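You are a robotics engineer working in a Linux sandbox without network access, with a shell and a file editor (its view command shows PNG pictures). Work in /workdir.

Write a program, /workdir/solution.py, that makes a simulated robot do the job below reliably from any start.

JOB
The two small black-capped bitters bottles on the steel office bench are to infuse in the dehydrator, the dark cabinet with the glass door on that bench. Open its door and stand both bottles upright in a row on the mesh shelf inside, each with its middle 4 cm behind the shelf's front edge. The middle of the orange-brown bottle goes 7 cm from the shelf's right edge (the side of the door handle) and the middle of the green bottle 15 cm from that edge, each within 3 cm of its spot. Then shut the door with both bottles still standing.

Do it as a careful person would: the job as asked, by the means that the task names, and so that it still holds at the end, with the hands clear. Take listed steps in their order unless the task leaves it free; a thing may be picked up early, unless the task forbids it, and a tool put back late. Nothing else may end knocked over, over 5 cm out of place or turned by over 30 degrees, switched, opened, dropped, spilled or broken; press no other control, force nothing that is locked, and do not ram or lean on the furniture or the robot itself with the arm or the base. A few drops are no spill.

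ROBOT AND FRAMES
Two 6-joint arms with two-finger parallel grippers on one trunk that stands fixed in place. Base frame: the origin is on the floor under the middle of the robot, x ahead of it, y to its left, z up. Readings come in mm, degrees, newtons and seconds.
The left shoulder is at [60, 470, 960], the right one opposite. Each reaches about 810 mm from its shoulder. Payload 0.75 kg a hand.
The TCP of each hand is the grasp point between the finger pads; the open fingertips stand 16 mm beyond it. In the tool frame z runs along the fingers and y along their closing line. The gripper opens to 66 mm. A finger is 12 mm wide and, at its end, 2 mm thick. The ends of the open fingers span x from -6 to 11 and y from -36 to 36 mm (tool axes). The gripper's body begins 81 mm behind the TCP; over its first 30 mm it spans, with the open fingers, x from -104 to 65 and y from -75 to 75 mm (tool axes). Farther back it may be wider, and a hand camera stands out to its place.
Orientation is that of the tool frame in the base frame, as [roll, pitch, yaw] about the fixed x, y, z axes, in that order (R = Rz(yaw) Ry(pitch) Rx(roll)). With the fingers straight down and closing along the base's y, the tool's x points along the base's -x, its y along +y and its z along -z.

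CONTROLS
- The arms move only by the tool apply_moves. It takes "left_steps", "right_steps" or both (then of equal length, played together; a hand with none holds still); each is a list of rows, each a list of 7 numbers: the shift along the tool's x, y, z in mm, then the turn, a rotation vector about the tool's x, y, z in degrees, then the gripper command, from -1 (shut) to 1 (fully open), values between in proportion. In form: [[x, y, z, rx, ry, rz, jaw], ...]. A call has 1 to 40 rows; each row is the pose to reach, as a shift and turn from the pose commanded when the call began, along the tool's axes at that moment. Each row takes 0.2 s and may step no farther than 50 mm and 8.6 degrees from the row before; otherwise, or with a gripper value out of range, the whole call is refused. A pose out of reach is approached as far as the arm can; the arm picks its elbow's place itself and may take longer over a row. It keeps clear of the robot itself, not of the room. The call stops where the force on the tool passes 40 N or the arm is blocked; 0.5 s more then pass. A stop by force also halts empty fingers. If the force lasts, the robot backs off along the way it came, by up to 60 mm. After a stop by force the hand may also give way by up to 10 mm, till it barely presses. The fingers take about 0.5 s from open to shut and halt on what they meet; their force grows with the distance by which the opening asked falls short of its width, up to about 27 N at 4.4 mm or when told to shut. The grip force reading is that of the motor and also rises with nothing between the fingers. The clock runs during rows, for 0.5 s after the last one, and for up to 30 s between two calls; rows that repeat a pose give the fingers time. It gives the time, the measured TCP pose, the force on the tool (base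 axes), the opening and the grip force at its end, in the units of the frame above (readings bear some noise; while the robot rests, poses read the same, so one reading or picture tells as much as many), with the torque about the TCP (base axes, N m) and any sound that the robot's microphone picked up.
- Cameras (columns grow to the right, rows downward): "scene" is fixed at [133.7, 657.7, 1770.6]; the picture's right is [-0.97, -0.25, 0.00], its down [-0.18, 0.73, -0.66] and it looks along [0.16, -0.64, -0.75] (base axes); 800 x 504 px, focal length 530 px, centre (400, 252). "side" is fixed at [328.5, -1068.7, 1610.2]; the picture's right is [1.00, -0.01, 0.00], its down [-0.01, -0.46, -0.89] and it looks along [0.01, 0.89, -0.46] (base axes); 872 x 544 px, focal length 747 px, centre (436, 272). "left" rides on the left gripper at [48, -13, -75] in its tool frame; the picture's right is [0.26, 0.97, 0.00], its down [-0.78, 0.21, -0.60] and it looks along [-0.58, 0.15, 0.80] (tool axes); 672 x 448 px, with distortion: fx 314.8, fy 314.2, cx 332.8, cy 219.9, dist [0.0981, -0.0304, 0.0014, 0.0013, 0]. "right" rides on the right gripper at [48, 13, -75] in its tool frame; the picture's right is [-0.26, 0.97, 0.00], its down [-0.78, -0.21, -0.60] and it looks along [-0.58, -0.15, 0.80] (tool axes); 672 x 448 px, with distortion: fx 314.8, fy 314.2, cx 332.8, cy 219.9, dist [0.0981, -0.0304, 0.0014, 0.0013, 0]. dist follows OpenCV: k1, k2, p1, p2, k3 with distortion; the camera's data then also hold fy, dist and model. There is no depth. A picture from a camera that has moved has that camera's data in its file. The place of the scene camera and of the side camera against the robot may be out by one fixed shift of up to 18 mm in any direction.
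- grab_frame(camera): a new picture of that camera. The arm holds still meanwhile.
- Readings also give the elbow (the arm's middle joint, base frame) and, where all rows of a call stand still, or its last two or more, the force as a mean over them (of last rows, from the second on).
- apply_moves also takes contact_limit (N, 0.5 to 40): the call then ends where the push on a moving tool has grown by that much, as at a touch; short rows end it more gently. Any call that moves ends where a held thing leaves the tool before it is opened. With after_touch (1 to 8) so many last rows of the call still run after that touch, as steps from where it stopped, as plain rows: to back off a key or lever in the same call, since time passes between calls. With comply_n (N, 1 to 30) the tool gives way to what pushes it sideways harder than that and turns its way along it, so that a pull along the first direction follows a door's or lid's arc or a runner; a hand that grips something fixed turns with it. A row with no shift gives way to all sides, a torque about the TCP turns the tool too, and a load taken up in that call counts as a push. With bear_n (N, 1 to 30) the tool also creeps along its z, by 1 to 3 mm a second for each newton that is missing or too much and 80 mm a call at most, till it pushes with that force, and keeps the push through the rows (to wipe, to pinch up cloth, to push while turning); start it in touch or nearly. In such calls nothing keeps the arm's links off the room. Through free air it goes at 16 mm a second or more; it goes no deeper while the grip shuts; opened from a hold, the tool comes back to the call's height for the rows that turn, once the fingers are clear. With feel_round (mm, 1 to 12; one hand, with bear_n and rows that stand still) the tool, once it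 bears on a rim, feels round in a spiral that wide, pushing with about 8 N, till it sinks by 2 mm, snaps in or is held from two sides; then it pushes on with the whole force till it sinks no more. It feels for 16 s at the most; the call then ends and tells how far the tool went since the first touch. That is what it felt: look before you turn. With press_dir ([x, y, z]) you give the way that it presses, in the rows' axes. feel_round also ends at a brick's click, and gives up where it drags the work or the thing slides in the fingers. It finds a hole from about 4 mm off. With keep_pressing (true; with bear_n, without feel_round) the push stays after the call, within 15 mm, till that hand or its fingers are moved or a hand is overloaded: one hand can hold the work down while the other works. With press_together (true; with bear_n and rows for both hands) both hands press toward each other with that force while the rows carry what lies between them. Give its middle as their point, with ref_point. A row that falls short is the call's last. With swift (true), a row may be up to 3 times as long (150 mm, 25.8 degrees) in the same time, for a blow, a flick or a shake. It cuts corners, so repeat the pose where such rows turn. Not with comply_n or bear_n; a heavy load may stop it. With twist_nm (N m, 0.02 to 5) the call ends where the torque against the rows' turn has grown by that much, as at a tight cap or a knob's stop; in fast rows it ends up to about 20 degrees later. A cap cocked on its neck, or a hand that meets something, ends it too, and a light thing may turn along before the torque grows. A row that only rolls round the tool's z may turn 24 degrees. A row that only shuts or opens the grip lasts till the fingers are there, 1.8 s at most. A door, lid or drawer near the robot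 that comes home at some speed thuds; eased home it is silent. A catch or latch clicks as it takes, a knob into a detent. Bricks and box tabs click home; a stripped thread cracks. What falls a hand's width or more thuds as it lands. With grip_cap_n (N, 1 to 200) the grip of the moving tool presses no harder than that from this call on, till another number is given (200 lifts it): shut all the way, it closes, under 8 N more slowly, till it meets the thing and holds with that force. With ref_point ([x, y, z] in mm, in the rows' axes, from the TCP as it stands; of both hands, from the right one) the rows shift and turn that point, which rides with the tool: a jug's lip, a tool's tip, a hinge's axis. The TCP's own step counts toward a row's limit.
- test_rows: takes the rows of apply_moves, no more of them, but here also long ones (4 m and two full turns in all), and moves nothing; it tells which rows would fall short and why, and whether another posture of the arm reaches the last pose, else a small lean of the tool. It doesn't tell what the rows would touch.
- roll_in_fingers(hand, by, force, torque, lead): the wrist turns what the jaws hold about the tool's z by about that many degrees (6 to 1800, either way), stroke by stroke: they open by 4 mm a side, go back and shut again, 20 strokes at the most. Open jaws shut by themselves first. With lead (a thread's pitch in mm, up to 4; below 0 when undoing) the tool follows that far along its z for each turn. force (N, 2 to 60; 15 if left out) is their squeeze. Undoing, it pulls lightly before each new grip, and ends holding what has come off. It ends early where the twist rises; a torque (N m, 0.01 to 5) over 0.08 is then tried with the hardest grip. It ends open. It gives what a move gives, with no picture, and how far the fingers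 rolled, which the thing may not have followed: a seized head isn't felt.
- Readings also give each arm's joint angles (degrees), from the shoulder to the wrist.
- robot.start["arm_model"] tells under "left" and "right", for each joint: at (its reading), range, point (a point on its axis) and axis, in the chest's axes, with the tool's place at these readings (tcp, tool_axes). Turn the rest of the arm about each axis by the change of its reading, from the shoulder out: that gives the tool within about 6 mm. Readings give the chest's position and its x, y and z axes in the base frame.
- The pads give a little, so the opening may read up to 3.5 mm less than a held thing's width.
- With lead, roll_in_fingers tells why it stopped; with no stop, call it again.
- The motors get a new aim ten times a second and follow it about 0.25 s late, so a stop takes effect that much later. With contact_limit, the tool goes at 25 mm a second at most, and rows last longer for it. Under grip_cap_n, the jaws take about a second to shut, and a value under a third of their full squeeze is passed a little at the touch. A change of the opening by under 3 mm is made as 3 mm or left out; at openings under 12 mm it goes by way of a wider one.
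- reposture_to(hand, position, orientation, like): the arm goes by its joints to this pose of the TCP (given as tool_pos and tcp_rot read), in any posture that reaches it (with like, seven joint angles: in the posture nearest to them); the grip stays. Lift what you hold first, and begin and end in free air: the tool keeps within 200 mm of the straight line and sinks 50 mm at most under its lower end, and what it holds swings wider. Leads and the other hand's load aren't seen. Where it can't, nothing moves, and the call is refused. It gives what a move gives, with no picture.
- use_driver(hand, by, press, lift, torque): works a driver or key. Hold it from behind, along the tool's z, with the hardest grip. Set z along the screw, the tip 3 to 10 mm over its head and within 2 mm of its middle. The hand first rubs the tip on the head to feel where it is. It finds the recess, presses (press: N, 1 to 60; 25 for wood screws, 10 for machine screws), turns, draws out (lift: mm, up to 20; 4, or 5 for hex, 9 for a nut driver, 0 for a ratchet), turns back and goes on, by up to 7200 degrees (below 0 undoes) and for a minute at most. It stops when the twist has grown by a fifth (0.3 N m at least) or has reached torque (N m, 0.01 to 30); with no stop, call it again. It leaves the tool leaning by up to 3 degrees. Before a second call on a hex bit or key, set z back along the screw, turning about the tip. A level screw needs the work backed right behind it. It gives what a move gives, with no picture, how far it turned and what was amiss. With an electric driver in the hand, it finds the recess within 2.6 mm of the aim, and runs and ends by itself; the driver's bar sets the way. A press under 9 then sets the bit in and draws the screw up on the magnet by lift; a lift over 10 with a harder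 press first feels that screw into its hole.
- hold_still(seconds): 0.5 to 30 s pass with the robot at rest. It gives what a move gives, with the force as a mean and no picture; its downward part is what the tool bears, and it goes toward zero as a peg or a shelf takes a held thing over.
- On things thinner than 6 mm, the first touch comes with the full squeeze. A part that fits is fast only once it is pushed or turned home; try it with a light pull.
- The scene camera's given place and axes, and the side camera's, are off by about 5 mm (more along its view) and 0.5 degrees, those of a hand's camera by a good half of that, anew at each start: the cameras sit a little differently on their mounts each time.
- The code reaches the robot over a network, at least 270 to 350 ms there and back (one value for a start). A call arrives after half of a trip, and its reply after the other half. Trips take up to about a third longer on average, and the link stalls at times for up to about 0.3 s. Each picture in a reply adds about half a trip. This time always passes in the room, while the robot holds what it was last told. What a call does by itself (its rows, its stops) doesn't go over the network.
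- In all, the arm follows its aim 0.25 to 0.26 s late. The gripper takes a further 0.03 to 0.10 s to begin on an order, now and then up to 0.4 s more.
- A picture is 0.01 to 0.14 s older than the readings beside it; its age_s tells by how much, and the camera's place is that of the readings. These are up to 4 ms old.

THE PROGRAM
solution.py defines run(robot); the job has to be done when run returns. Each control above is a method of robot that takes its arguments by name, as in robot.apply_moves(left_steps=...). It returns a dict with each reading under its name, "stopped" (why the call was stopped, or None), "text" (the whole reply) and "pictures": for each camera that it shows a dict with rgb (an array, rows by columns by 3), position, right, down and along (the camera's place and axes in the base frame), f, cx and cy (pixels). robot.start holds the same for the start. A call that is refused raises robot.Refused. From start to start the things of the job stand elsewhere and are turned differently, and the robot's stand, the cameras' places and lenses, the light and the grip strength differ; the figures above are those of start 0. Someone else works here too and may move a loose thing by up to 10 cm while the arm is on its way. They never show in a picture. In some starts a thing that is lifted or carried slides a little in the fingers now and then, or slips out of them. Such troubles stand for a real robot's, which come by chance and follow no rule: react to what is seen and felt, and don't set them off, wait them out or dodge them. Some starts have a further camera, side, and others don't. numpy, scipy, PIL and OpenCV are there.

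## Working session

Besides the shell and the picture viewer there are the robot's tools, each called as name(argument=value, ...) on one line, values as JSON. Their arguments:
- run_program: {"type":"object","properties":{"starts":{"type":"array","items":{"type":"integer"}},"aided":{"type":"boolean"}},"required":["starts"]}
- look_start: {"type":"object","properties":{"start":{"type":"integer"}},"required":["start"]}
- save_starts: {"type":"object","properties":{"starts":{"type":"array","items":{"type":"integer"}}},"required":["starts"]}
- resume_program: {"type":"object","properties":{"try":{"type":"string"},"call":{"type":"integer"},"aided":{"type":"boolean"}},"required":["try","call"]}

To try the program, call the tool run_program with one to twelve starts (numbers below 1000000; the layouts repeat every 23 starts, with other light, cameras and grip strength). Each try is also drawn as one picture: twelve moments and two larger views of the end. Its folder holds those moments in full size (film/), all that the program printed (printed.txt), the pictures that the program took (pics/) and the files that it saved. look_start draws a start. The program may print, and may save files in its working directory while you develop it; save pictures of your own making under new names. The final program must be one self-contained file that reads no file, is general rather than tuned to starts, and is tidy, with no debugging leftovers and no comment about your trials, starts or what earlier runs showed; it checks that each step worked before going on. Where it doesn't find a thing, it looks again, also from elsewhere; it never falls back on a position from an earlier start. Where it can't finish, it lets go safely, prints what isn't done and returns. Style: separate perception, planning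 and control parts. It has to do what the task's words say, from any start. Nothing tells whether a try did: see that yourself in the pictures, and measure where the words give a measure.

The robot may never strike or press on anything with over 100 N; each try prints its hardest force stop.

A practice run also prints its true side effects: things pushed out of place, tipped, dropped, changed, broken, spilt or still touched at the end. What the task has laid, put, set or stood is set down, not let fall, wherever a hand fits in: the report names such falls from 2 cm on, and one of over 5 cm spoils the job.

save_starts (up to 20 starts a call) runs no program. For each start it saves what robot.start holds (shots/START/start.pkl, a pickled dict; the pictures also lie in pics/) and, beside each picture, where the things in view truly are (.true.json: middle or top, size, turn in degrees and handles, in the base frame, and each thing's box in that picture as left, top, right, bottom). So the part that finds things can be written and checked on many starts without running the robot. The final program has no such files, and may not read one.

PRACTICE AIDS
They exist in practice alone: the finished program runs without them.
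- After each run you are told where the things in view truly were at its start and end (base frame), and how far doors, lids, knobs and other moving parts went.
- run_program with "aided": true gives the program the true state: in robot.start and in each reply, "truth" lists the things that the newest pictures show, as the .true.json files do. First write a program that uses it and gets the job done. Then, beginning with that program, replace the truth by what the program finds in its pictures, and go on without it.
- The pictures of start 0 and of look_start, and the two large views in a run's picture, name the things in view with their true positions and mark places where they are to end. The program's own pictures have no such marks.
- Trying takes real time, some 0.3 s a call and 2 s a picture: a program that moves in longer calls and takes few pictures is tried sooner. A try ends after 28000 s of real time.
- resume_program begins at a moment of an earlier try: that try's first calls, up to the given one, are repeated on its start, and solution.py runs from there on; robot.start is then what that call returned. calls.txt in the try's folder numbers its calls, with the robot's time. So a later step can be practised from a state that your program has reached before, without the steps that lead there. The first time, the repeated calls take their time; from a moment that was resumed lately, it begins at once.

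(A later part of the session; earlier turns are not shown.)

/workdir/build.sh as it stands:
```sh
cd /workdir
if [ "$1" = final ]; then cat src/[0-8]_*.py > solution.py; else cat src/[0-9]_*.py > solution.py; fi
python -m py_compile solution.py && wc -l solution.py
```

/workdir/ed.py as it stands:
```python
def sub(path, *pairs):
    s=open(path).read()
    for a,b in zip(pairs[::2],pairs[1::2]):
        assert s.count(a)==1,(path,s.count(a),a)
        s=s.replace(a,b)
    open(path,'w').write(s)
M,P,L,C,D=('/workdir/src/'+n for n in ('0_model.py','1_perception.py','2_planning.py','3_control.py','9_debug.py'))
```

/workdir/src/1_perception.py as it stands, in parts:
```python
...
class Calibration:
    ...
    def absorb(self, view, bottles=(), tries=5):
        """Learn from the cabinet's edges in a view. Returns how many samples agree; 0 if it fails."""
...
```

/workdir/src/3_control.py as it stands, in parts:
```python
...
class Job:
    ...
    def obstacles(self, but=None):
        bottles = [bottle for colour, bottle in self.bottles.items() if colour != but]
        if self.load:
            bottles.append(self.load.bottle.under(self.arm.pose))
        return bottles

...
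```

```bash
cd /workdir && sed -n 1010,1480p solution.py
```

```text
        scores.append(score * 1.3 ** on_bench(transform(inverse(cabinets), feet), slack=10).sum(1))
    places, scores, best = np.vstack(places), np.concatenate(scores), []
    for _ in range(count):
        best.append(places[scores.argmax()])
        scores[length((places - best[-1]) / [35, 35, 10]) < 1] = -np.inf
    return best


def find_cabinet(views):
    """Distinct places (x, y, yaw) of the cabinet that explain the fixed cameras' views, the best first."""
    found, places = [], []
    for guess in cabinet_guesses(views, 6):
        calibration = Calibration(*guess, doubt=30.0)
        support = sum(calibration.absorb(view, tries=3) for view in views)
        found.append((support, calibration.state[[0, 1, 3]]))
    for _, place in sorted(found, key=lambda pair: -pair[0]):
        if all(length((place - other) / [35, 35, 8]) > 1 for other in places):
            places.append(place)
    return places


# ======================================================================================
# Planning
# ======================================================================================

WAY_SCALE = np.array([1, 1, 1, 3.0, 3.0])
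YAWS = np.arange(-120, 121, 5)
HANDLE_OPENING, RELEASE_OPENING = 28.0, 54.0
CARRY_HEIGHT, STAND_OFF, WITHDRAWAL = 18.0, 75.0, 130.0
LEAST_CLEARANCE, OPEN_SLACK = 3.0, 7.0
# A little behind the spots and a little apart, so that the bottles touch neither the rim nor each other.
AIM = {"orange": SPOT["orange"] + [9, -7, 0], "green": SPOT["green"] + [9, 2, 0]}
# How high a bottle's foot is on the way in: the green one has to pass over the shelf's tab.
ENTRY_HEIGHT = {"orange": 97.0, "green": 104.0}


def discomfort(clearance):
    """A cost that rises steeply as the clearance shrinks."""
    return np.exp(-np.clip(clearance, -20, None) / 7) + 1000.0 * (clearance < LEAST_CLEARANCE)


def strain(joints):
    """A cost for a nearly straight elbow or wrist: it is hard to steer, and its friction reads as a large force."""
    return np.exp((35 - joints[..., 2]) / 9) + np.exp((26 - joints[..., 4]) / 6)


def between(ways, step):
    """Ways, or stops, along the straight legs between the given ones, at most a step apart."""
    ways = np.asarray(ways, float)
    counts = length(np.diff(ways, axis=0) * WAY_SCALE[:ways.shape[1]]) // step + 2
    legs = [np.linspace(a, b, int(count))[1:] for a, b, count in zip(ways, ways[1:], counts)]
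    return np.vstack([ways[:1], *legs])


def cap_way(foot, yaw, pitch):
    """The way that holds the cap of a standing bottle."""
    yaw, pitch = np.broadcast_arrays(yaw, pitch)
    height = 130 + 5 * ramp(pitch, 0, 40)
    return moved(np.concatenate([foot + height[..., None] * Z, np.stack([yaw, pitch], -1)], -1), ahead=2)


def carrying_way(held, stop):
    """The way that has a held bottle (tool frame) upright at a stop."""
    way = np.array([0, 0, 0, stop[3], np.degrees(np.arctan2(-held.axis[2], -held.axis[0]))])
    way[:3] = stop[:3] - held.under(way_pose(way)).foot
    return way


def stop_of(held, way):
    return np.r_[held.under(way_pose(way)).foot, way[3]]


def firmly_held(held):
    """Whether the finger pads are well on the cap of a bottle (tool frame)."""
    height = -held.foot @ held.axis
    return height < CAP_TOP - 3 and length(held.at(height)) < 11


def passage(colour, yaw):
    """Stops on the way in: low before the cabinet, raised, on the threshold, over the aim, and on it."""
    (x, y, z), high = AIM[colour], ENTRY_HEIGHT[colour]
    return np.array([[-62, y, CARRY_HEIGHT, yaw], [-62, y, high, yaw], [-36, y, high, yaw],
                     [x, y, high, yaw], [x, y, z, yaw]])


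def drawn_back(way, distance):
    """The way from which the fingers slide on to the given one, and never from below."""
    back = moved(way, along=-distance)
    back[..., 2] = np.maximum(back[..., 2], np.asarray(way)[..., 2])
    return back


def handle_way(angle, yaw, pitch):
    """The way that pinches the door's handle."""
    angle, yaw, pitch = np.broadcast_arrays(angle, yaw, pitch)
    bar = rot(2, -angle) @ HANDLE + 156 * Z
    return moved(np.concatenate([bar, np.stack([yaw, pitch], -1)], -1), along=7)


def door_angle(way):
    """The angle of the door whose handle is pinched from a way."""
    bar = moved(way, along=-7)
    turned = np.degrees(np.arctan2(HANDLE[1], HANDLE[0]) - np.arctan2(bar[1], bar[0]))
    return np.clip((turned + 90) % 360 - 90, 0, 105)


@dataclass
class Plan:
    side: str
    cost: float
    ways: np.ndarray            # of the hand
    angles: np.ndarray = None   # of the door
    stops: np.ndarray = None    # of the bottle


@dataclass
class Planner:
    """Finds the ways of one arm among the cabinet, its door, the bottles and the other arm."""
    calibration: Calibration
    side: str
    door: float
    bottles: list
    other_arm: tuple

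    def joints(self, ways):
        return solve_joints(self.calibration.cabinet() @ way_pose(ways), self.side)

    def without(self, bottle):
        return replace(self, bottles=[other for other in self.bottles if other is not bottle])

    def clearance(self, ways, opening, held=None, door=None, at_handle=False):
        """For each way, the least gap to anything.

        A degree to a joint's limit counts as 4 mm, and a held bottle's middle has to stay over the bench.
        """
        shape = np.shape(ways)[:-1]
        ways = np.reshape(ways, (-1, 5))
        q = self.joints(ways)
        read = q - self.calibration.offsets(self.side)
        result = 4 * np.minimum(read - JOINT_LOW, JOINT_HIGH - read).min(1)
        live = result > 0
        if live.any():
            door = np.broadcast_to(self.door if door is None else door, shape).reshape(-1)
            gaps = self._gaps(ways[live], q[live], opening, held, door[live], at_handle)
            result[live] = np.minimum(result[live], gaps)
        return result.reshape(shape)

    def cost(self, ways, *how):
        """For each way, a cost for want of room and for reaching far. Takes the arguments of clearance."""
        return discomfort(self.clearance(ways, *how)) + strain(self.joints(ways))

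    def _gaps(self, ways, q, opening, held, door, at_handle):
        to_cabinet = inverse(self.calibration.cabinet())
        centres, radii = arm_balls(q, self.side, opening)
        centres = transform(to_cabinet, centres)
        upper, hand = len(UPPER_BALLS), len(UPPER_BALLS) + len(FORE_BALLS)
        gaps = [centres[..., 2] - radii]
        if held is not None:
            balls = held.balls()
            centres = np.concatenate([centres, transform(way_pose(ways), balls[:, :3])], 1)
            radii = np.r_[radii, balls[:, 3]]
            gaps.append(transform(way_pose(ways), held.foot[None])[:, 0, :2] - [BENCH_FRONT, BENCH_RIGHT])
        gaps += [box_distance(centres, box) - radii for box in (*CABINET_BOXES, *KEEP_OUT_BOXES)]
        gaps += [bottle.distance(centres) - radii for bottle in self.bottles]

        fingers = np.zeros(len(radii))
        fingers[hand:hand + len(finger_balls(opening))] = at_handle
        on_door = centres @ rot(2, -door)
        gaps += [box_distance(on_door, box) - radii + 9 * fingers for box in (DOOR_BOX, *HANDLE_BOXES)]

        big = radii >= 9
        for others, sizes in (self.other_arm, (centres[:, :upper], radii[:upper])):
            mine = big & (np.arange(len(radii)) >= hand) if others.ndim == 3 else big
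            apart = length(centres[:, mine, None] - others[..., None, sizes >= 9, :])
            gaps.append((apart - sizes[sizes >= 9]).min(-1) - radii[mine] - 10)
        for side in SIDES:
            shoulder = transform(to_cabinet, SHOULDER[side][None])[0]
            beyond = centres[:, upper:] - shoulder
            beyond[..., 2] = np.maximum(beyond[..., 2], 0)
            gaps.append(length(beyond) - radii[upper:] - 70)
        return np.min([gap.min(1) for gap in gaps], axis=0)

    def route(self, start, goal, opening, held=None, level=False):
        """A free path between two ways, or None. A level one keeps their height and pitch."""
        start, goal = np.array(start, float), np.array(goal, float)
        ends = self.clearance([start, goal], opening, held)
        low = np.minimum(start, goal) - [220, 220, 0 if level else 20, 50, 0 if held else 20]
        high = np.maximum(start, goal) + [150, 220, 0 if level else 200, 50, 0 if held else 40]

        for wanted in (40, 22, 10, 4):
            def reach(a, b):
                """How far the leg from a to b is free, and whether that is all of it."""
                ways = between([a, b], max(8, 0.5 * wanted))
                need = np.full(len(ways), float(wanted))
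                for end, gap in zip((start, goal), ends):
                    need = np.minimum(need, gap - 2 + 0.2 * length((ways - end) * WAY_SCALE))
                free = self.clearance(ways, opening, held) >= need
                free[1:] &= np.abs(np.diff(self.joints(ways), axis=0)).max(1) < 45
                free[0] = True
                return (b, True) if free.all() else (ways[max(free.argmin() - 2, 0)], False)

            path = connect(start, goal, low, high, reach)
            if path:
                return shortened(path, reach)
        return None

    def vantage(self, target, near):
        """Ways, the most convenient first, from which the hand's camera sees a point."""
        options = np.vstack([grid([210, 270, 330], [250, 290], YAWS[::2], [35, 45]),
                             grid([330, 390], [340, 390], YAWS[::2], [45, 55])])
        ways = np.c_[np.tile(target[:2], (len(options), 1)), options[:, 1:]]
        ways[:, :3] -= options[:, :1] * rot(2, options[:, 2])[..., 0]
        costs = discomfort(self.clearance(ways, FULL_OPENING) / 2.5) + strain(self.joints(ways))
        costs += length((ways - near) * WAY_SCALE) / 1500 + 0.3 * (options[:, 1] > 300)
        costs[hidden(target, moved(ways, along=-80)[:, :3], self.door, ())] = np.inf
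        return [ways[k] for k in np.argsort(costs) if costs[k] < 5]

    def swings(self, start, end):
        """Plans that swing the door by its handle from one angle to each step toward another.

        The round bar turns in the fingers, so the hand's yaw and pitch are free at each step.
        """
        angles = np.linspace(start, end, int(abs(end - start) / 5.01) + 2)
        shoulder = transform(inverse(self.calibration.cabinet()), SHOULDER[self.side][None])
        centres, radii = np.vstack([self.other_arm[0], shoulder]), np.r_[self.other_arm[1], 70]
        room = (box_distance(centres @ rot(2, -angles), DOOR_BOX) - radii).min(1) > 20
        angles = angles[:max(1, np.cumprod(room).sum())]
        holds = grid(YAWS, np.arange(15, 86, 10))
        ways = handle_way(angles[:, None], holds[:, 0], holds[:, 1])
        door = np.broadcast_to(angles[:, None], ways.shape[:2])
        slant = np.abs(holds[:, 0] + door)

        def cost_at(chosen, back, opening):
            costs = np.full(door.shape, 1e4)
            there = moved(ways[chosen], along=-back)
            costs[chosen] = self.cost(there, opening, None, door[chosen], True)
            return costs

        costs = cost_at(slant <= 90, 0, 2 * HANDLE_RADIUS) + 0.03 * (slant / 60) ** 2 + 0.01 * (holds[:, 1] / 45) ** 2
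        loose = sum(cost_at(costs < 1000, back, HANDLE_OPENING) for back in (0, 25, 60))
        change = np.abs(holds[:, None] - holds[None])
        step = np.where((change <= 10).all(-1), 0.0003 * (change ** 2).sum(-1), np.inf)

        total, came_from, plans = costs[0] + loose[0], [], []
        for k in range(1, len(angles)):
            came_from.append((total + step).argmin(1))
            total = (total + step).min(1) + costs[k]
            chain = [(total + loose[k]).argmin()]
            cost = (total + loose[k])[chain[0]]
            for previous in came_from[::-1]:
                chain.insert(0, previous[chain[0]])
            smooth = np.pad(holds[chain], ((1, 1), (0, 0)), "reflect", reflect_type="odd")
            smooth = (smooth[:-2] + 2 * smooth[1:-1] + smooth[2:]) / 4
            if cost < 1000:
                plans.append(Plan(self.side, cost, handle_way(angles[:k + 1], *smooth.T), angles[:k + 1]))
        return plans

    def swing(self, angle):
        """The plan that swings the door to an angle, or else as far toward it as is easy; None if there is none."""
        plans = self.swings(max(self.door, 0), angle)
        if plans and abs(plans[-1].angles[-1] - angle) < (OPEN_SLACK if angle else 1):
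            return plans[-1]
        return max(plans, key=lambda plan: np.ptp(plan.angles) - 8 * plan.cost, default=None)

    def grasps(self, bottle, pitch):
        """For each yaw: the way that takes a standing bottle by its cap, and the cost of it."""
        ways = cap_way(bottle.foot, YAWS, pitch)
        costs = sum(self.cost(drawn_back(ways, back), FULL_OPENING) for back in np.linspace(0, STAND_OFF, 4))
        return ways, costs + self.without(bottle).cost(moved(ways, up=CARRY_HEIGHT), 2 * CAP_RADIUS)

    def shelving(self, colour, held):
        """The best plan to bring a held bottle from in front of the cabinet on to its spot, or None."""
        options = []
        for yaw in np.arange(-30, 41, 2.5):
            stops = passage(colour, yaw)
            ways = np.array([carrying_way(held, stop) for stop in stops])
            if self.clearance(ways, 2 * CAP_RADIUS).min() < LEAST_CLEARANCE:
                continue
            going = np.linspace(ways[:-1], ways[1:], 5)
            leaving = np.linspace(ways[-1], drawn_back(ways[-1], WITHDRAWAL), 5)
            cost = (discomfort(self.clearance(going, 2 * CAP_RADIUS, held)).max(0).sum()
                    + self.cost(going, 2 * CAP_RADIUS).max(0).sum()
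                    + self.cost(leaving, RELEASE_OPENING).max() + 0.02 * (yaw / 15) ** 2)
            if cost < 1000:
                options.append(Plan(self.side, cost, ways, stops=stops))
        return min(options, key=lambda plan: plan.cost, default=None)

    def delivery(self, colour, bottle):
        """The best plan whose one way takes a bottle so that it can be shelved, or None."""
        rest, options = self.without(bottle), []
        for pitch in (-15, -10, -5):
            ways, costs = self.grasps(bottle, pitch)
            if costs.min() < 1000:
                held = bottle.under(inverse(way_pose(ways[0])))
                shelving = rest.shelving(colour, held)
                if shelving:
                    costs = costs + shelving.cost + 0.05 * ((YAWS - shelving.ways[0, 3]) / 45) ** 2
                    options += [(costs[k], ways[k], held, shelving.ways[0]) for k in np.argsort(costs)[:2]]
        for cost, way, held, gate in sorted(options, key=lambda option: option[0])[:3]:
            if cost < 1000 and rest.carry(moved(way, up=CARRY_HEIGHT), gate, held):
                return Plan(self.side, cost, way[None])
        return None

    def carry(self, start, goal, held):
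        """A path for a held bottle: low over the bench if there is one."""
        return (self.route(start, goal, 2 * CAP_RADIUS, held, level=True)
                or self.route(start, goal, 2 * CAP_RADIUS, held))

    def removal(self, bottle, places):
        """The best plan (way to take, way to set down) to move a bottle to one of these places, or None."""
        rest, options = self.without(bottle), []
        for pitch in (-10, 15, 35, 55, 75):
            ways, costs = self.grasps(bottle, pitch)
            for k in np.argsort(costs)[:2]:
                for rank, place in enumerate(places if costs[k] < 1000 else ()):
                    there = Bottle(place)
                    down, more = replace(rest, bottles=rest.bottles + [there]).grasps(there, pitch)
                    more = more + 0.1 * ((YAWS - YAWS[k]) / 30) ** 2 + 0.02 * rank
                    ends = np.array([ways[k], down[more.argmin()]])
                    stop = np.r_[place + CARRY_HEIGHT * Z, ends[1, 3]]
                    options.append(Plan(self.side, costs[k] + more.min(), ends, stops=stop[None]))
        for plan in sorted(options, key=lambda plan: plan.cost)[:3]:
            held = bottle.under(inverse(way_pose(plan.ways[0])))
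            if plan.cost < 1000 and rest.carry(*moved(plan.ways, up=CARRY_HEIGHT), held):
                return plan
        return None


def connect(start, goal, low, high, reach, rounds=150):
    """A path from start to goal by two random trees that grow toward each other, or None."""
    if reach(start, goal)[1]:
        return [start, goal]
    random = np.random.default_rng(0)
    trees = [[[start]], [[goal]]]

    def grow(tree, target):
        branch = min(tree, key=lambda path: length((path[-1] - target) * WAY_SCALE))
        way, arrived = reach(branch[-1], target)
        tree.append(branch + [way])
        return tree[-1], arrived

    for k in range(rounds):
        near, _ = grow(trees[k % 2], random.uniform(low, high))
        far, arrived = grow(trees[1 - k % 2], near[-1])
        if arrived:
            path = near + far[-2::-1]
            return path[::-1] if k % 2 else path
    return None


def shortened(path, reach):
    """The path with its detours cut, from both ends."""
    for _ in range(2):
        ways, path, at = between(path, 50), path[:1], 0
        while at < len(ways) - 1:
            at = next(k for k in range(len(ways) - 1, at, -1) if k == at + 1 or reach(ways[at], ways[k])[1])
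            path.append(ways[at])
        path = path[::-1]
    return path


def in_swing(foot):
    """Whether the opening door would come near a bottle that stands there."""
    return foot[0] < BODY_RADIUS and length(foot[:2]) < DOOR_WIDTH + BODY_RADIUS + 9


def free_places(bottle, others, count):
    """Places on the bench, the nearest first, clear of its edges, the door's swing and the other bottles."""
    places = grid(*(np.arange(low, high, 6) for low, high in STANDING_ROOM.T), [0])
    places = places[length(places) > DOOR_WIDTH + BODY_RADIUS + 24]
    costs = length(places - bottle.foot * [1, 1, 0])
    for other in others:
        gap = other.distance(places + 34 * Z) - BODY_RADIUS
        costs = costs + 3 * np.maximum(30 - gap, 0) + np.where(gap < 10, np.inf, 0)
    chosen = []
    while len(chosen) < count and np.isfinite(costs.min()):
        chosen.append(places[costs.argmin()])
        costs[length(places - chosen[-1]) < 25] = np.inf
    return chosen


def choose_opening(planners, bottles):
    """The arm that begins to open the door, and the angle at which both bottles are shelved with the most ease.

    A bottle in the door's way is reckoned with where it will be put aside, an unseen one next to the handle.
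    """
    bottles, stand_in = dict(bottles), Bottle(free_places(Bottle(HANDLE), [], 1)[0])
    for colour, bottle in bottles.items():
        if in_swing(bottle.foot):
            places = free_places(bottle, [other for other in bottles.values() if other is not bottle], 1)
            bottles[colour] = Bottle(places[0]) if places else bottle
    planners = {side: replace(planner, bottles=list(bottles.values())) for side, planner in planners.items()}

    @cache
    def shelving_cost(side, angle):
        cost = 0.0
        for colour in COLOURS:
            bottle = bottles.get(colour, stand_in)
            plan = replace(planners[side], door=angle, bottles=[bottle]).delivery(colour, bottle)
            cost += plan.cost if plan else 100
        return cost

    def options(first, plans, extra):
        for plan in plans:
            angle = round(plan.angles[-1] / 5) * 5
            if angle in (65, 70, 80, 100) or angle > 55 and plan is plans[-1]:
                shelving = min(shelving_cost(side, angle) + 2 * (side != plan.side) for side in SIDES)
                yield extra + 0.15 * plan.cost + shelving, first, angle

    found = [option for side in SIDES for option in options(side, planners[side].swings(0, 100), 0)]
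    if min(found, default=[100])[0] >= 100:
        for side in SIDES:
            start = planners[side].swing(100)
            if start:
                found += options(side, planners[other_side(side)].swings(start.angles[-1], 100), 3)
    return min(found)[1:] if found else (None, None)


# ======================================================================================
# Control: the arms
# ======================================================================================

FAST, STEADY, SLOW, CREEP = 26.0, 16.0, 8.0, 4.0    # mm to a row


class Setback(Exception):
    """A step went wrong in a way that another try may mend."""


class Trouble(Exception):
    """The job cannot be finished."""


class Station:
    """What the parts share: the robot, its latest readings, and the calibration."""

    def __init__(self, robot):
        self.robot, self.reading, self.calibration = robot, robot.start, None
        self.gains = {name: white_balance(picture["rgb"]) for name, picture in robot.start["pictures"].items()}
        self.fixed_cameras = [name for name in ("scene", "side") if name in self.gains]

    def view(self, camera):
        picture = self.robot.grab_frame(camera=camera)["pictures"][camera]
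        gains = self.gains.setdefault(camera, white_balance(picture["rgb"]))
        return View(camera, picture, self.reading, gains)

    def heard(self, sound):
        return sound in (self.reading.get("heard") or "")


class Arm:
    """Moves one hand through ways, making up for the joints' offsets, friction and sag."""

    def __init__(self, station, side):
        self.station, self.side = station, side
        self.jaw, self.loaded = 1.0, False
        self._take_stock()

    def _take_stock(self):
        """Start afresh from the measured pose, as the robot does after a stop."""
        self.aim = tool_of(self.station.reading, self.side)     # the pose that is commanded
        self.drag = np.zeros(6)                                 # -1 to 1: the friction taken up in each joint
        self.trim = np.zeros(6)                                 # what the joints lag by beyond sag and friction

    @property
    def joints(self):
        return joints_of(self.station.reading, self.side)

    @property
    def opening(self):
        return self.station.reading[f"{self.side}_grip_width"]
```

```bash
cd /workdir && sed -n 1480,1780p solution.py
```

```text
        return self.station.reading[f"{self.side}_grip_width"]

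    @property
    def shut(self):
        return self.jaw < -0.9

    @property
    def holds_cap(self):
        return self.shut and abs(self.opening - 2 * CAP_RADIUS) < 7

    @property
    def holds_handle(self):
        return self.shut and 3.5 < self.opening < 15

    @property
    def pose(self):
        return self.station.calibration.hand(self.side, self.joints)

    @property
    def way(self):
        return way_of(self.pose)

    def _joints_for(self, ways):
        calibration = self.station.calibration
        return solve_joints(calibration.cabinet() @ way_pose(ways), self.side) - calibration.offsets(self.side)

    def _send(self, targets):
        """Command a series of joint angles. Returns why the robot stopped, or None."""
        poses, last = [], solve_joints(self.aim, self.side)
        for q in np.clip(targets + self.trim, JOINT_LOW - 1, JOINT_HIGH + 1):
            step = shift_and_turn(inverse(forward(last, self.side)) @ forward(q, self.side))
            count = int(max(length(step[:3]) / 42, length(step[3:]) / 7, np.abs(q - last).max() / 9)) + 1
            poses += list(forward(np.linspace(last, q, count + 1)[1:], self.side))
            last = q
        for first in range(0, len(poses), 40):
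            batch = np.array(poses[first:first + 40])
            rows = np.c_[shift_and_turn(inverse(self.aim) @ batch), np.full(len(batch), self.jaw)]
            reply = self.station.robot.apply_moves(**{f"{self.side}_steps": rows.tolist()})
            self.station.reading, self.aim = reply, batch[-1]
            if reply["stopped"]:
                self._take_stock()
                return reply["stopped"]
            if length(tool_of(reply, self.side)[:3, 3] - self.aim[:3, 3]) > 80:
                return "the hand fell short"
        return None

    def attempt(self, ways, pace, in_touch=False):
        """Go through ways from where the hand is. Returns why the robot stopped, or None."""
        ways = between([self.way, *ways], pace)
        ways = np.vstack([np.average(ways[:2], 0, (2, 1)), ways[1:-1], np.average(ways[-2:], 0, (1, 3)), ways[-1]])
        q, drags = self._joints_for(ways), []
        sag, friction = joint_lag(q, self.side, self.loaded)
        for change in np.diff([self.joints, *q], axis=0):
            self.drag = np.clip(self.drag + change / 0.15 * (np.abs(change) > 0.03), -1, 1)
            drags.append(self.drag)
        stopped = self._send(q + sag + friction * drags)
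        if not stopped and not in_touch:
            self.trim = np.clip(self.trim + 0.6 * (q[-1] - self.joints), -2, 2)
        return stopped

    def follow(self, ways, pace):
        stopped = self.attempt(ways, pace)
        if stopped:
            raise Setback(f"the {self.side} arm was stopped: {stopped}")

    def correct(self, way, tolerance=4.0):
        """Make up for what is left between the hand and a way that it was sent to."""
        for _ in range(3):
            if length(self.way[:3] - way[:3]) < tolerance:
                return
            self.follow([way], SLOW)
        if length(self.way[:3] - way[:3]) > 15:
            raise Setback(f"the {self.side} hand does not get where it should")

    def go(self, ways, pace):
        self.follow(ways, pace)
        self.correct(ways[-1])

    def relax(self):
        """Command the pose that the hand is in, so that it presses on nothing and bears nothing."""
        self.loaded, self.drag = False, np.zeros(6)
        self._send(self.joints[None] + joint_lag(self.joints, self.side, False)[0])

    def set_opening(self, opening):
        """Open or shut the fingers where the hand is."""
        self.jaw = 2 * opening / FULL_OPENING - 1
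        rows = [[0, 0, 0, 0, 0, 0, self.jaw]] * 3
        self.station.reading = self.station.robot.apply_moves(**{f"{self.side}_steps": rows})
        if self.station.reading["stopped"]:
            self._take_stock()


# ======================================================================================
# Control: the job
# ======================================================================================

FRONT = np.array([0.0, -200, 170])
FRONT_VIEWS = (np.array([-270.0, -190, 270, 0, 40]), np.array([-200.0, -290, 250, 25, 35]))
DOOR_VIEW = np.array([-290.0, -370, 270, 50, 40])
SEARCH_POINTS = np.array([[-90.0, -390, 100], [-20, -200, 100], [-120, -250, 50], [60, -410, 100]])
REST = np.array([220.0, 0, 210])    # from the shoulder, fingers down
SHUT_ANGLE, LATCH_PRESS = 1.2, 1.0
WEAKEST_FIT = 60                    # edge samples


@dataclass
class Load:
    """The bottle in the fingers (tool frame), and the stops that it has come by."""
    colour: str
    bottle: Bottle
    trail: list


class Job:
    def __init__(self, robot):
        self.station = Station(robot)
        self.arms = {side: Arm(self.station, side) for side in SIDES}
        self.arm = None             # the one at work
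        self.surveyed = set()       # the sides whose camera has seen the cabinet
        self.fits = {}              # for each fixed camera, the support and the calibration of its best fit
        self.bottles = {}           # those at rest, in the cabinet frame
        self.load = None
        self.open_angle = None

    @property
    def calibration(self):
        return self.station.calibration

    def do(self):
        self.persist(self.find_dehydrator, 3)
        for _ in range(2):
            self.persist(self.open_door, 5)
            self.persist(self.shelve_bottles, 10)
            self.persist(self.shut_door, 4)
            if self.persist(self.bottles_still_stand, 2):
                return
        raise Trouble("the bottles cannot be made out behind the glass")

    def persist(self, step, tries):
        for _ in range(tries):
            try:
                return step()
            except Setback as setback:
                print(f"Setback: {setback}.")
                self.let_go()
        raise Trouble("there were too many setbacks")

    def undone(self):
        parts = [f"the {colour} bottle is not on its spot" for colour in COLOURS if not self.in_place(colour)]
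        if self.calibration and self.calibration.door > SHUT_ANGLE:
            parts.append("the door is not shut")
        return parts

    # ---- looking ----

    def obstacles(self, but=None):
        bottles = [bottle for colour, bottle in self.bottles.items() if colour != but]
        if self.load:
            bottles.append(self.load.bottle.under(self.arm.pose))
        return bottles

    def outside(self):
        """The colours of the bottles that are not known to be on the shelf."""
        return [colour for colour in COLOURS if colour not in self.bottles or not self.bottles[colour].on_shelf]

    def look(self, camera):
        """A placed view. Those of the hands improve the calibration; a fixed camera keeps to its best fit."""
        view = self.station.view(camera)
        if camera in SIDES:
            self.calibration.loosen(camera)
            if self.calibration.absorb(view, self.obstacles()):
                self.surveyed.add(camera)
        else:
            trial = deepcopy(self.calibration)
            former = self.fits.get(camera, (WEAKEST_FIT, self.calibration))
            self.fits[camera] = max(former, (trial.absorb(view, self.obstacles()), trial), key=lambda fit: fit[0])
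            self.fits[camera][1].prepare(view)
        return view

    def fixed_views(self):
        return map(self.look, self.station.fixed_cameras)

    def spot(self, view, colour, lying=False):
        """Search a view for a bottle, and note where it is. Tells if it was found."""
        bottle = find_bottle(view, colour, resting_poses(lying), self.calibration.door, self.obstacles(colour))
        if bottle:
            self.bottles[colour] = bottle
        return bool(bottle)

    def review(self, colours, views, lying=False):
        """Search views, no more of them than needed, for bottles. Returns the colours that are not found."""
        missing = list(colours)
        for view in views if missing else ():
            missing = [colour for colour in missing if not self.spot(view, colour, lying)]
            if not missing:
                break
        return missing

    def locate(self, colours):
        """Find bottles afresh. Where the fixed cameras do not simply confirm one, the hand's looks from near by."""
        before = dict(self.bottles)
        outside = [colour for colour in self.outside() if colour in colours]
        seen = set(outside) - set(self.review(outside, self.fixed_views()))
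        confirmed = [colour for colour in seen & set(before)
                     if length(self.bottles[colour].foot - before[colour].foot) < 12]
        missing = [colour for colour in colours if colour not in confirmed]
        last_seen = [self.bottles[colour].at(100) for colour in missing if colour in self.bottles]
        for count, target in enumerate([*last_seen, *SEARCH_POINTS]):
            if missing and self.go_to_vantage(target, self.arm.way):
                views = [self.look(self.arm.side)]
                missing = self.review(missing, views)
                views += self.fixed_views() if missing else ()
                missing = self.review(missing, views[1:])
                if count >= len(last_seen):
                    missing = self.review(missing, views, lying=True)
        if missing:
            raise Setback(f"the {missing[0]} bottle is nowhere to be seen")
        for colour in colours:
            if not self.bottles[colour].upright:
                raise Setback(f"the {colour} bottle has fallen over")

    def sight(self, colour):
        """Check with the hand's camera that a bottle stands where it is thought to, and refine its place."""
        view, bottle = self.look(self.arm.side), self.bottles[colour]
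        seen = track_standing(view, colour, bottle, self.calibration.door, self.obstacles(colour))
        if not seen or length(seen.foot - bottle.foot) > 16:
            self.review([colour], [view, *self.fixed_views()])
            raise Setback(f"the {colour} bottle is not where it was")
        self.bottles[colour] = Bottle(self.calibration.level(view, seen.foot, seen.floor))
        return self.bottles[colour]

    def measure_door(self, expected):
        """Find the door's angle: near the expected one in any view, or else where all the views agree best."""
        calibration, views = self.calibration, []
        calibration.expect_door(expected, 2)
        for near in FRONT_VIEWS if expected < AJAR_ANGLE else (DOOR_VIEW, *FRONT_VIEWS):
            arrived = self.go_to_vantage(rot(2, -expected / 2) @ FRONT, near)
            calibration.loosen(self.arm.side)
            for camera in [self.arm.side] * arrived + self.station.fixed_cameras:
                views.append(self.station.view(camera))
                if calibration.confirm_door(views[-1], expected, self.obstacles()):
                    return
        angle = calibration.likeliest_door(views, self.obstacles())
        if not any(calibration.confirm_door(view, angle, self.obstacles()) for view in views):
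            raise Setback("the door's angle could not be seen")

    def bottles_still_stand(self):
        """Look through the shut door, from a second side if need be."""
        unseen = COLOURS
        for near in FRONT_VIEWS:
            if unseen and self.go_to_vantage(FRONT, near):
                view = self.look(self.arm.side)
                unseen = [colour for colour in unseen if not shows_through_glass(view, colour, self.bottles[colour])]
        return not unseen

    # ---- getting about ----

    def planner(self, side=None):
        """A planner for an arm, with the other one where it is, or at rest if it would have to make room."""
        side = side or self.arm.side
        other = self.arms[other_side(side)]
        joints = other.joints if self.arm and side == self.arm.side else self.rest_joints(other.side)
        balls = self.calibration.arm(other.side, joints, FULL_OPENING)
        return Planner(self.calibration, side, self.calibration.door, list(self.bottles.values()), balls)

    def best_plan(self, make):
        """The plan of the working arm, or that of the other one if the working arm has none."""
        return make(self.planner()) or make(self.planner(other_side(self.arm.side)))

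    @staticmethod
    def rest_joints(side):
        return solve_joints(pose(rot(1, 180), SHOULDER[side] + REST), side)

    def travel(self, goal):
        """Take the empty hand to a way. Tells whether there was a route."""
        path = self.planner().route(self.arm.way, goal, self.arm.opening)
        if path:
            self.arm.follow(path[1:], FAST)
        return bool(path)

    def approach(self, way, opening):
        self.arm.set_opening(opening)
        if not self.travel(way):
            raise Setback("there is no free route")
        self.arm.correct(way)

    def go_to_vantage(self, target, near):
        """Take the hand to where its camera sees a point past the open fingers. Tells whether it got there."""
        arrived = any(self.travel(way) for way in self.planner().vantage(target, near)[:3])
        if arrived and self.arm.jaw < 1:
            self.arm.set_opening(FULL_OPENING)
        return arrived

    def park(self, side):
        working, self.arm = self.arm, self.arms[side]
        rest = way_of(self.calibration.hand(side, self.rest_joints(side)))
        if length(self.arm.way[:3] - rest[:3]) > 60:
            self.travel(rest)
        self.arm = working

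    def survey(self, side):
```

```bash
cd /workdir && sed -n 1780,2040p solution.py
```

```text
    def survey(self, side):
        """Make an arm the working one. Tells whether its camera has seen the cabinet, now or before."""
        if self.arm is not self.arms[side]:
            self.park(other_side(side))
            self.arm = self.arms[side]
        if side not in self.surveyed:
            for near in FRONT_VIEWS:
                if self.go_to_vantage(FRONT, near):
                    self.look(side)
        return side in self.surveyed

    def engage(self, side):
        if not self.survey(side):
            raise Setback(f"the {side} hand's camera does not find the cabinet")

    def let_go(self):
        """Put back what the hand holds, open it, and draw it back."""
        arm = self.arm
        if arm is None:
            return
        if self.load:
            self.put_back()
        elif arm.shut:
            arm.relax()
            arm.set_opening(RELEASE_OPENING if arm.opening > CAP_RADIUS else HANDLE_OPENING)
        back = drawn_back(arm.way, 50)
        now, then = self.planner().clearance([arm.way, back], arm.opening)
        if then > min(now, 10):
            arm.attempt([back], SLOW)

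    # ---- the cabinet and its door ----

    def find_dehydrator(self):
        views = [self.station.view(camera) for camera in self.station.fixed_cameras]
        for place in find_cabinet(views)[:3]:
            self.station.calibration, self.arm = Calibration(*place), None
            self.surveyed, self.fits, self.bottles = set(), {}, {}
            self.review(COLOURS, self.fixed_views())
            side, self.open_angle = choose_opening({side: self.planner(side) for side in SIDES}, self.bottles)
            if side and self.survey(side):
                return
        for side in SIDES:
            self.park(side)
        raise Setback("the dehydrator was not found within reach")

    def swing_door(self, angle):
        """Take the handle with the arm that gets the door nearest to an angle, swing it, and measure it."""
        sides = self.arm.side, other_side(self.arm.side)
        plans = [plan for side in sides if (plan := self.planner(side).swing(angle))]
        if not plans:
            raise Setback("no arm can swing the door")
        plan = min(plans, key=lambda plan: max(abs(plan.angles[-1] - angle), OPEN_SLACK * bool(angle)))
        self.engage(plan.side)
        arm = self.arm
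        self.approach(moved(plan.ways[0], along=-60), HANDLE_OPENING)
        self.look(arm.side)
        ways = handle_way(np.r_[self.calibration.door, plan.angles[1:]], *plan.ways[:, 3:].T)
        arm.go([moved(ways[0], along=-40)], SLOW)
        arm.go([ways[0]], SLOW)
        self.review(self.outside(), self.fixed_views())
        if any(in_swing(bottle.foot) for bottle in self.bottles.values()):
            raise Setback("a bottle stands in the door's way")

        arm.set_opening(0)
        if arm.holds_handle:
            self.lead_door(ways, shutting=not plan.angles[-1])
        self.leave_handle()

    def lead_door(self, ways, shutting):
        """Move the held handle through ways, the last bit slowly, and press a door that does not click home."""
        arm = self.arm
        stopped = arm.attempt(ways[1:-1], STEADY, in_touch=True) or arm.attempt(ways[-1:], CREEP, in_touch=True)
        if shutting and not (stopped or self.station.heard("click")):
            stopped = arm.attempt([handle_way(-LATCH_PRESS, *ways[-1, 3:])], CREEP, in_touch=True)
        if stopped:
            print(f"The door's swing was stopped: {stopped}.")

    def leave_handle(self):
        """Let go of the handle, draw back from it, and measure the door."""
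        arm = self.arm
        held, angle = arm.holds_handle, door_angle(arm.way)
        self.calibration.expect_door(angle, 2)
        arm.relax()
        arm.set_opening(HANDLE_OPENING)
        arm.follow([moved(arm.way, along=-60)], SLOW)
        if not held:
            print("The fingers have missed or lost the handle.")
            angle = self.calibration.likeliest_door(list(self.fixed_views()), self.obstacles())
        self.measure_door(angle)

    def open_door(self):
        self.locate(self.outside())
        for colour in COLOURS:
            if in_swing(self.bottles[colour].foot):
                self.move_aside(colour)
        for _ in range(2):
            self.swing_door(self.open_angle)
            if self.calibration.door > self.open_angle - OPEN_SLACK - 3:
                return
        raise Setback("the door is not open far enough")

    def shut_door(self):
        for _ in range(2):
            self.swing_door(0)
            if self.calibration.door < SHUT_ANGLE:
                return
        raise Setback("the door is still ajar")

    # ---- a bottle in the hand ----

    def pick_up(self, colour, plan):
        self.engage(plan.side)
        arm, way = self.arm, plan.ways[0]
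        self.approach(drawn_back(way, STAND_OFF), FULL_OPENING)
        for distance in (35, 0):
            way = cap_way(self.sight(colour).foot, *way[3:])
            arm.go([drawn_back(way, distance)], SLOW)
        arm.set_opening(0)
        if not arm.holds_cap:
            raise Setback(f"the fingers missed the {colour} bottle's cap")
        bottle = self.bottles.pop(colour)
        self.load = Load(colour, bottle.under(inverse(arm.pose)), [])
        self.check_hold()
        arm.loaded = True
        self.bring(np.r_[self.load.bottle.under(arm.pose).foot[:2], bottle.floor + CARRY_HEIGHT, way[3]], SLOW)

    def check_hold(self):
        """Make sure that the cap is still in the fingers, and see how the bottle hangs. Tells if it was seen."""
        arm, load = self.arm, self.load
        if not arm.holds_cap:
            raise Setback(f"the {load.colour} bottle has left the fingers")
        view = self.look(arm.side)
        seen = track_held(view, load.colour, load.bottle.under(arm.pose))
        if seen:
            load.bottle = seen.under(inverse(arm.pose))
        return bool(seen)

    def bring(self, stop, pace):
        """Take the held bottle straight to a stop, and check the hold there."""
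        self.arm.follow([carrying_way(self.load.bottle, stop)], pace)
        self.load.trail.append(stop)
        if not any(self.check_hold() for _ in range(2)):
            raise Setback(f"the {self.load.colour} bottle cannot be made out in the fingers")
        if not firmly_held(self.load.bottle):
            raise Setback(f"the {self.load.colour} bottle has slid in the fingers")
        self.arm.correct(carrying_way(self.load.bottle, stop), tolerance=7)

    def carry(self, stop):
        held = self.load.bottle
        path = self.planner().carry(self.arm.way, carrying_way(held, stop), held)
        if not path:
            raise Setback("there is no free route for the bottle")
        for way in between(path, 150)[1:]:
            self.bring(stop_of(held, way), STEADY)

    def set_down(self):
        """Lower the held bottle until what is under it bears it, and open the fingers."""
        arm, held = self.arm, self.load.bottle
        stop, floor = stop_of(held, arm.way), held.under(arm.pose).floor
        for height in (10, -12, -20, -28)[bool(stop[2] < floor + 14):]:
            way = carrying_way(held, [*stop[:2], floor + height, stop[3]])
            stopped = arm.attempt([way], SLOW if height > 0 else CREEP, in_touch=height < 0)
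            if stopped or arm.way[2] - way[2] > (15 if height > 0 else 7):
                break
        self.release()

    def release(self):
        arm, load = self.arm, self.load
        bottle = load.bottle.under(arm.pose)
        self.bottles[load.colour], self.load = Bottle(np.r_[bottle.foot[:2], bottle.floor]), None
        arm.relax()
        arm.set_opening(RELEASE_OPENING)

    def put_back(self):
        """Take the held bottle back the way it came, as far as a place where it can stand, and set it down."""
        arm, load = self.arm, self.load
        for _ in range(len(load.trail) + 6):
            bottle = load.bottle.under(arm.pose)
            at_origin = not load.trail or length(bottle.foot[:2] - load.trail[0][:2]) < 10
            if at_origin or bottle.past_rim or bottle.near_standing_room or not arm.holds_cap:
                break
            if not arm.attempt([carrying_way(load.bottle, load.trail[-1])], SLOW):
                load.trail.pop()
            if arm.holds_cap:
                self.check_hold()
        if arm.holds_cap:
            self.set_down()
        else:
            self.release()

    # ---- moving the bottles ----

    def in_place(self, colour):
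        bottle = self.bottles.get(colour)
        return bool(bottle) and bottle.upright and length(bottle.foot - SPOT[colour]) < SPOT_TOLERANCE - 6

    def move(self, colour, places):
        """Move a bottle to one of some places at its own level. Tells whether there was a plan for that."""
        plan = self.best_plan(lambda planner: planner.removal(self.bottles[colour], places))
        if plan:
            self.pick_up(colour, plan)
            self.carry(plan.stops[0])
            self.set_down()
            self.arm.follow([drawn_back(self.arm.way, STAND_OFF)], SLOW)
            self.sight(colour)
        return bool(plan)

    def move_aside(self, colour):
        if not self.move(colour, free_places(self.bottles[colour], self.obstacles(colour), 4)):
            raise Setback(f"the {colour} bottle cannot be moved aside")

    def shelve(self, colour, plan):
        self.pick_up(colour, plan)
        plan = self.planner().shelving(colour, self.load.bottle)
        if not plan:
            raise Setback("there is no way into the cabinet")
        self.carry(plan.stops[0])
        stops = between(plan.stops[1:-1], 45)
        for k, stop in enumerate(stops):
            ahead = [carrying_way(self.load.bottle, coming) for coming in stops[k:]]
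            if self.planner().clearance(ahead, self.arm.opening, self.load.bottle).min() < LEAST_CLEARANCE:
                raise Setback("there is no room for the bottle as it hangs now")
            self.bring(stop, SLOW)
        self.set_down()
        self.arm.follow([drawn_back(self.arm.way, WITHDRAWAL)], SLOW)

    def shelve_next(self, waiting):
        """Make one step toward having these bottles on their spots."""
        for colour in waiting:
            if self.bottles[colour].on_shelf and self.move(colour, [AIM[colour]]):
                return
        for colour in waiting:
            plan = self.best_plan(lambda planner: planner.delivery(colour, self.bottles[colour]))
            if plan:
                return self.shelve(colour, plan)
        self.move_aside(waiting[0])

    def shelve_bottles(self):
        for _ in range(6):
            self.locate(COLOURS)
            waiting = [colour for colour in COLOURS if not self.in_place(colour)]
            if not waiting:
                return
            self.shelve_next(waiting)
        raise Setback("the bottles are not in place")


def run(robot):
    job = Job(robot)
    try:
        job.do()
        print("Done: both bottles stand on their spots and the door is shut.")
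    except (Trouble, robot.Refused) as trouble:
        print(f"Not done: {', '.join(job.undone()) or 'the last check is missing'}, because {trouble}.")
        with suppress(robot.Refused):
            job.let_go()
```

```bash
cd /workdir && sed -i 's/\btrial\b/candidate/g' src/1_perception.py src/3_control.py && python - <<'E'
from ed import *
sub(C, """            self.fits[camera] = max(former, (candidate.absorb(view, self.obstacles()), candidate), key=lambda fit: fit[0])
""", """            latest = candidate.absorb(view, self.obstacles()), candidate
            self.fits[camera] = max(former, latest, key=lambda fit: fit[0])
""")
E
sh build.sh final; awk 'length>120' solution.py | wc -l; grep -n "candidate" solution.py
python - <<'E'
import ast,re,collections
s=open('/workdir/solution.py').read(); t=ast.parse(s)
names=collections.Counter(re.findall(r'[A-Za-z_][A-Za-z_0-9]*',s))
defs=set()
for n in ast.walk(t):
    if isinstance(n,(ast.FunctionDef,ast.ClassDef)): defs.add(n.name)
    if isinstance(n,ast.Name) and isinstance(n.ctx,ast.Store): defs.add(n.id)
    if isinstance(n,ast.alias): defs.add((n.asname or n.name))
print("used once:",[d for d in defs if names[d]<2])
E
md5sum solution.py; cp solution.py v/final_a.py
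```

```text
2036 solution.py
0
783:        candidate = deepcopy(self)
786:            candidate.state[self.DOOR] = angle
787:            return sum(candidate.door_agreement(view, bottles) ** 2 for view in views)
793:        candidate = deepcopy(self)
794:        candidate.expect_door(angle, 3)
796:        if not candidate.absorb(view, bottles) or candidate.door_agreement(view, bottles) < enough:
799:            self.state, self.covariance = candidate.state, candidate.covariance
800:        self.expect_door(candidate.door, 0.4)
1653:            candidate = deepcopy(self.calibration)
1655:            latest = candidate.absorb(view, self.obstacles()), candidate
used once: ['__getitem__', '__len__']
fcdcc71b4fa2893e557b75c4cfc5ee17  solution.py
```

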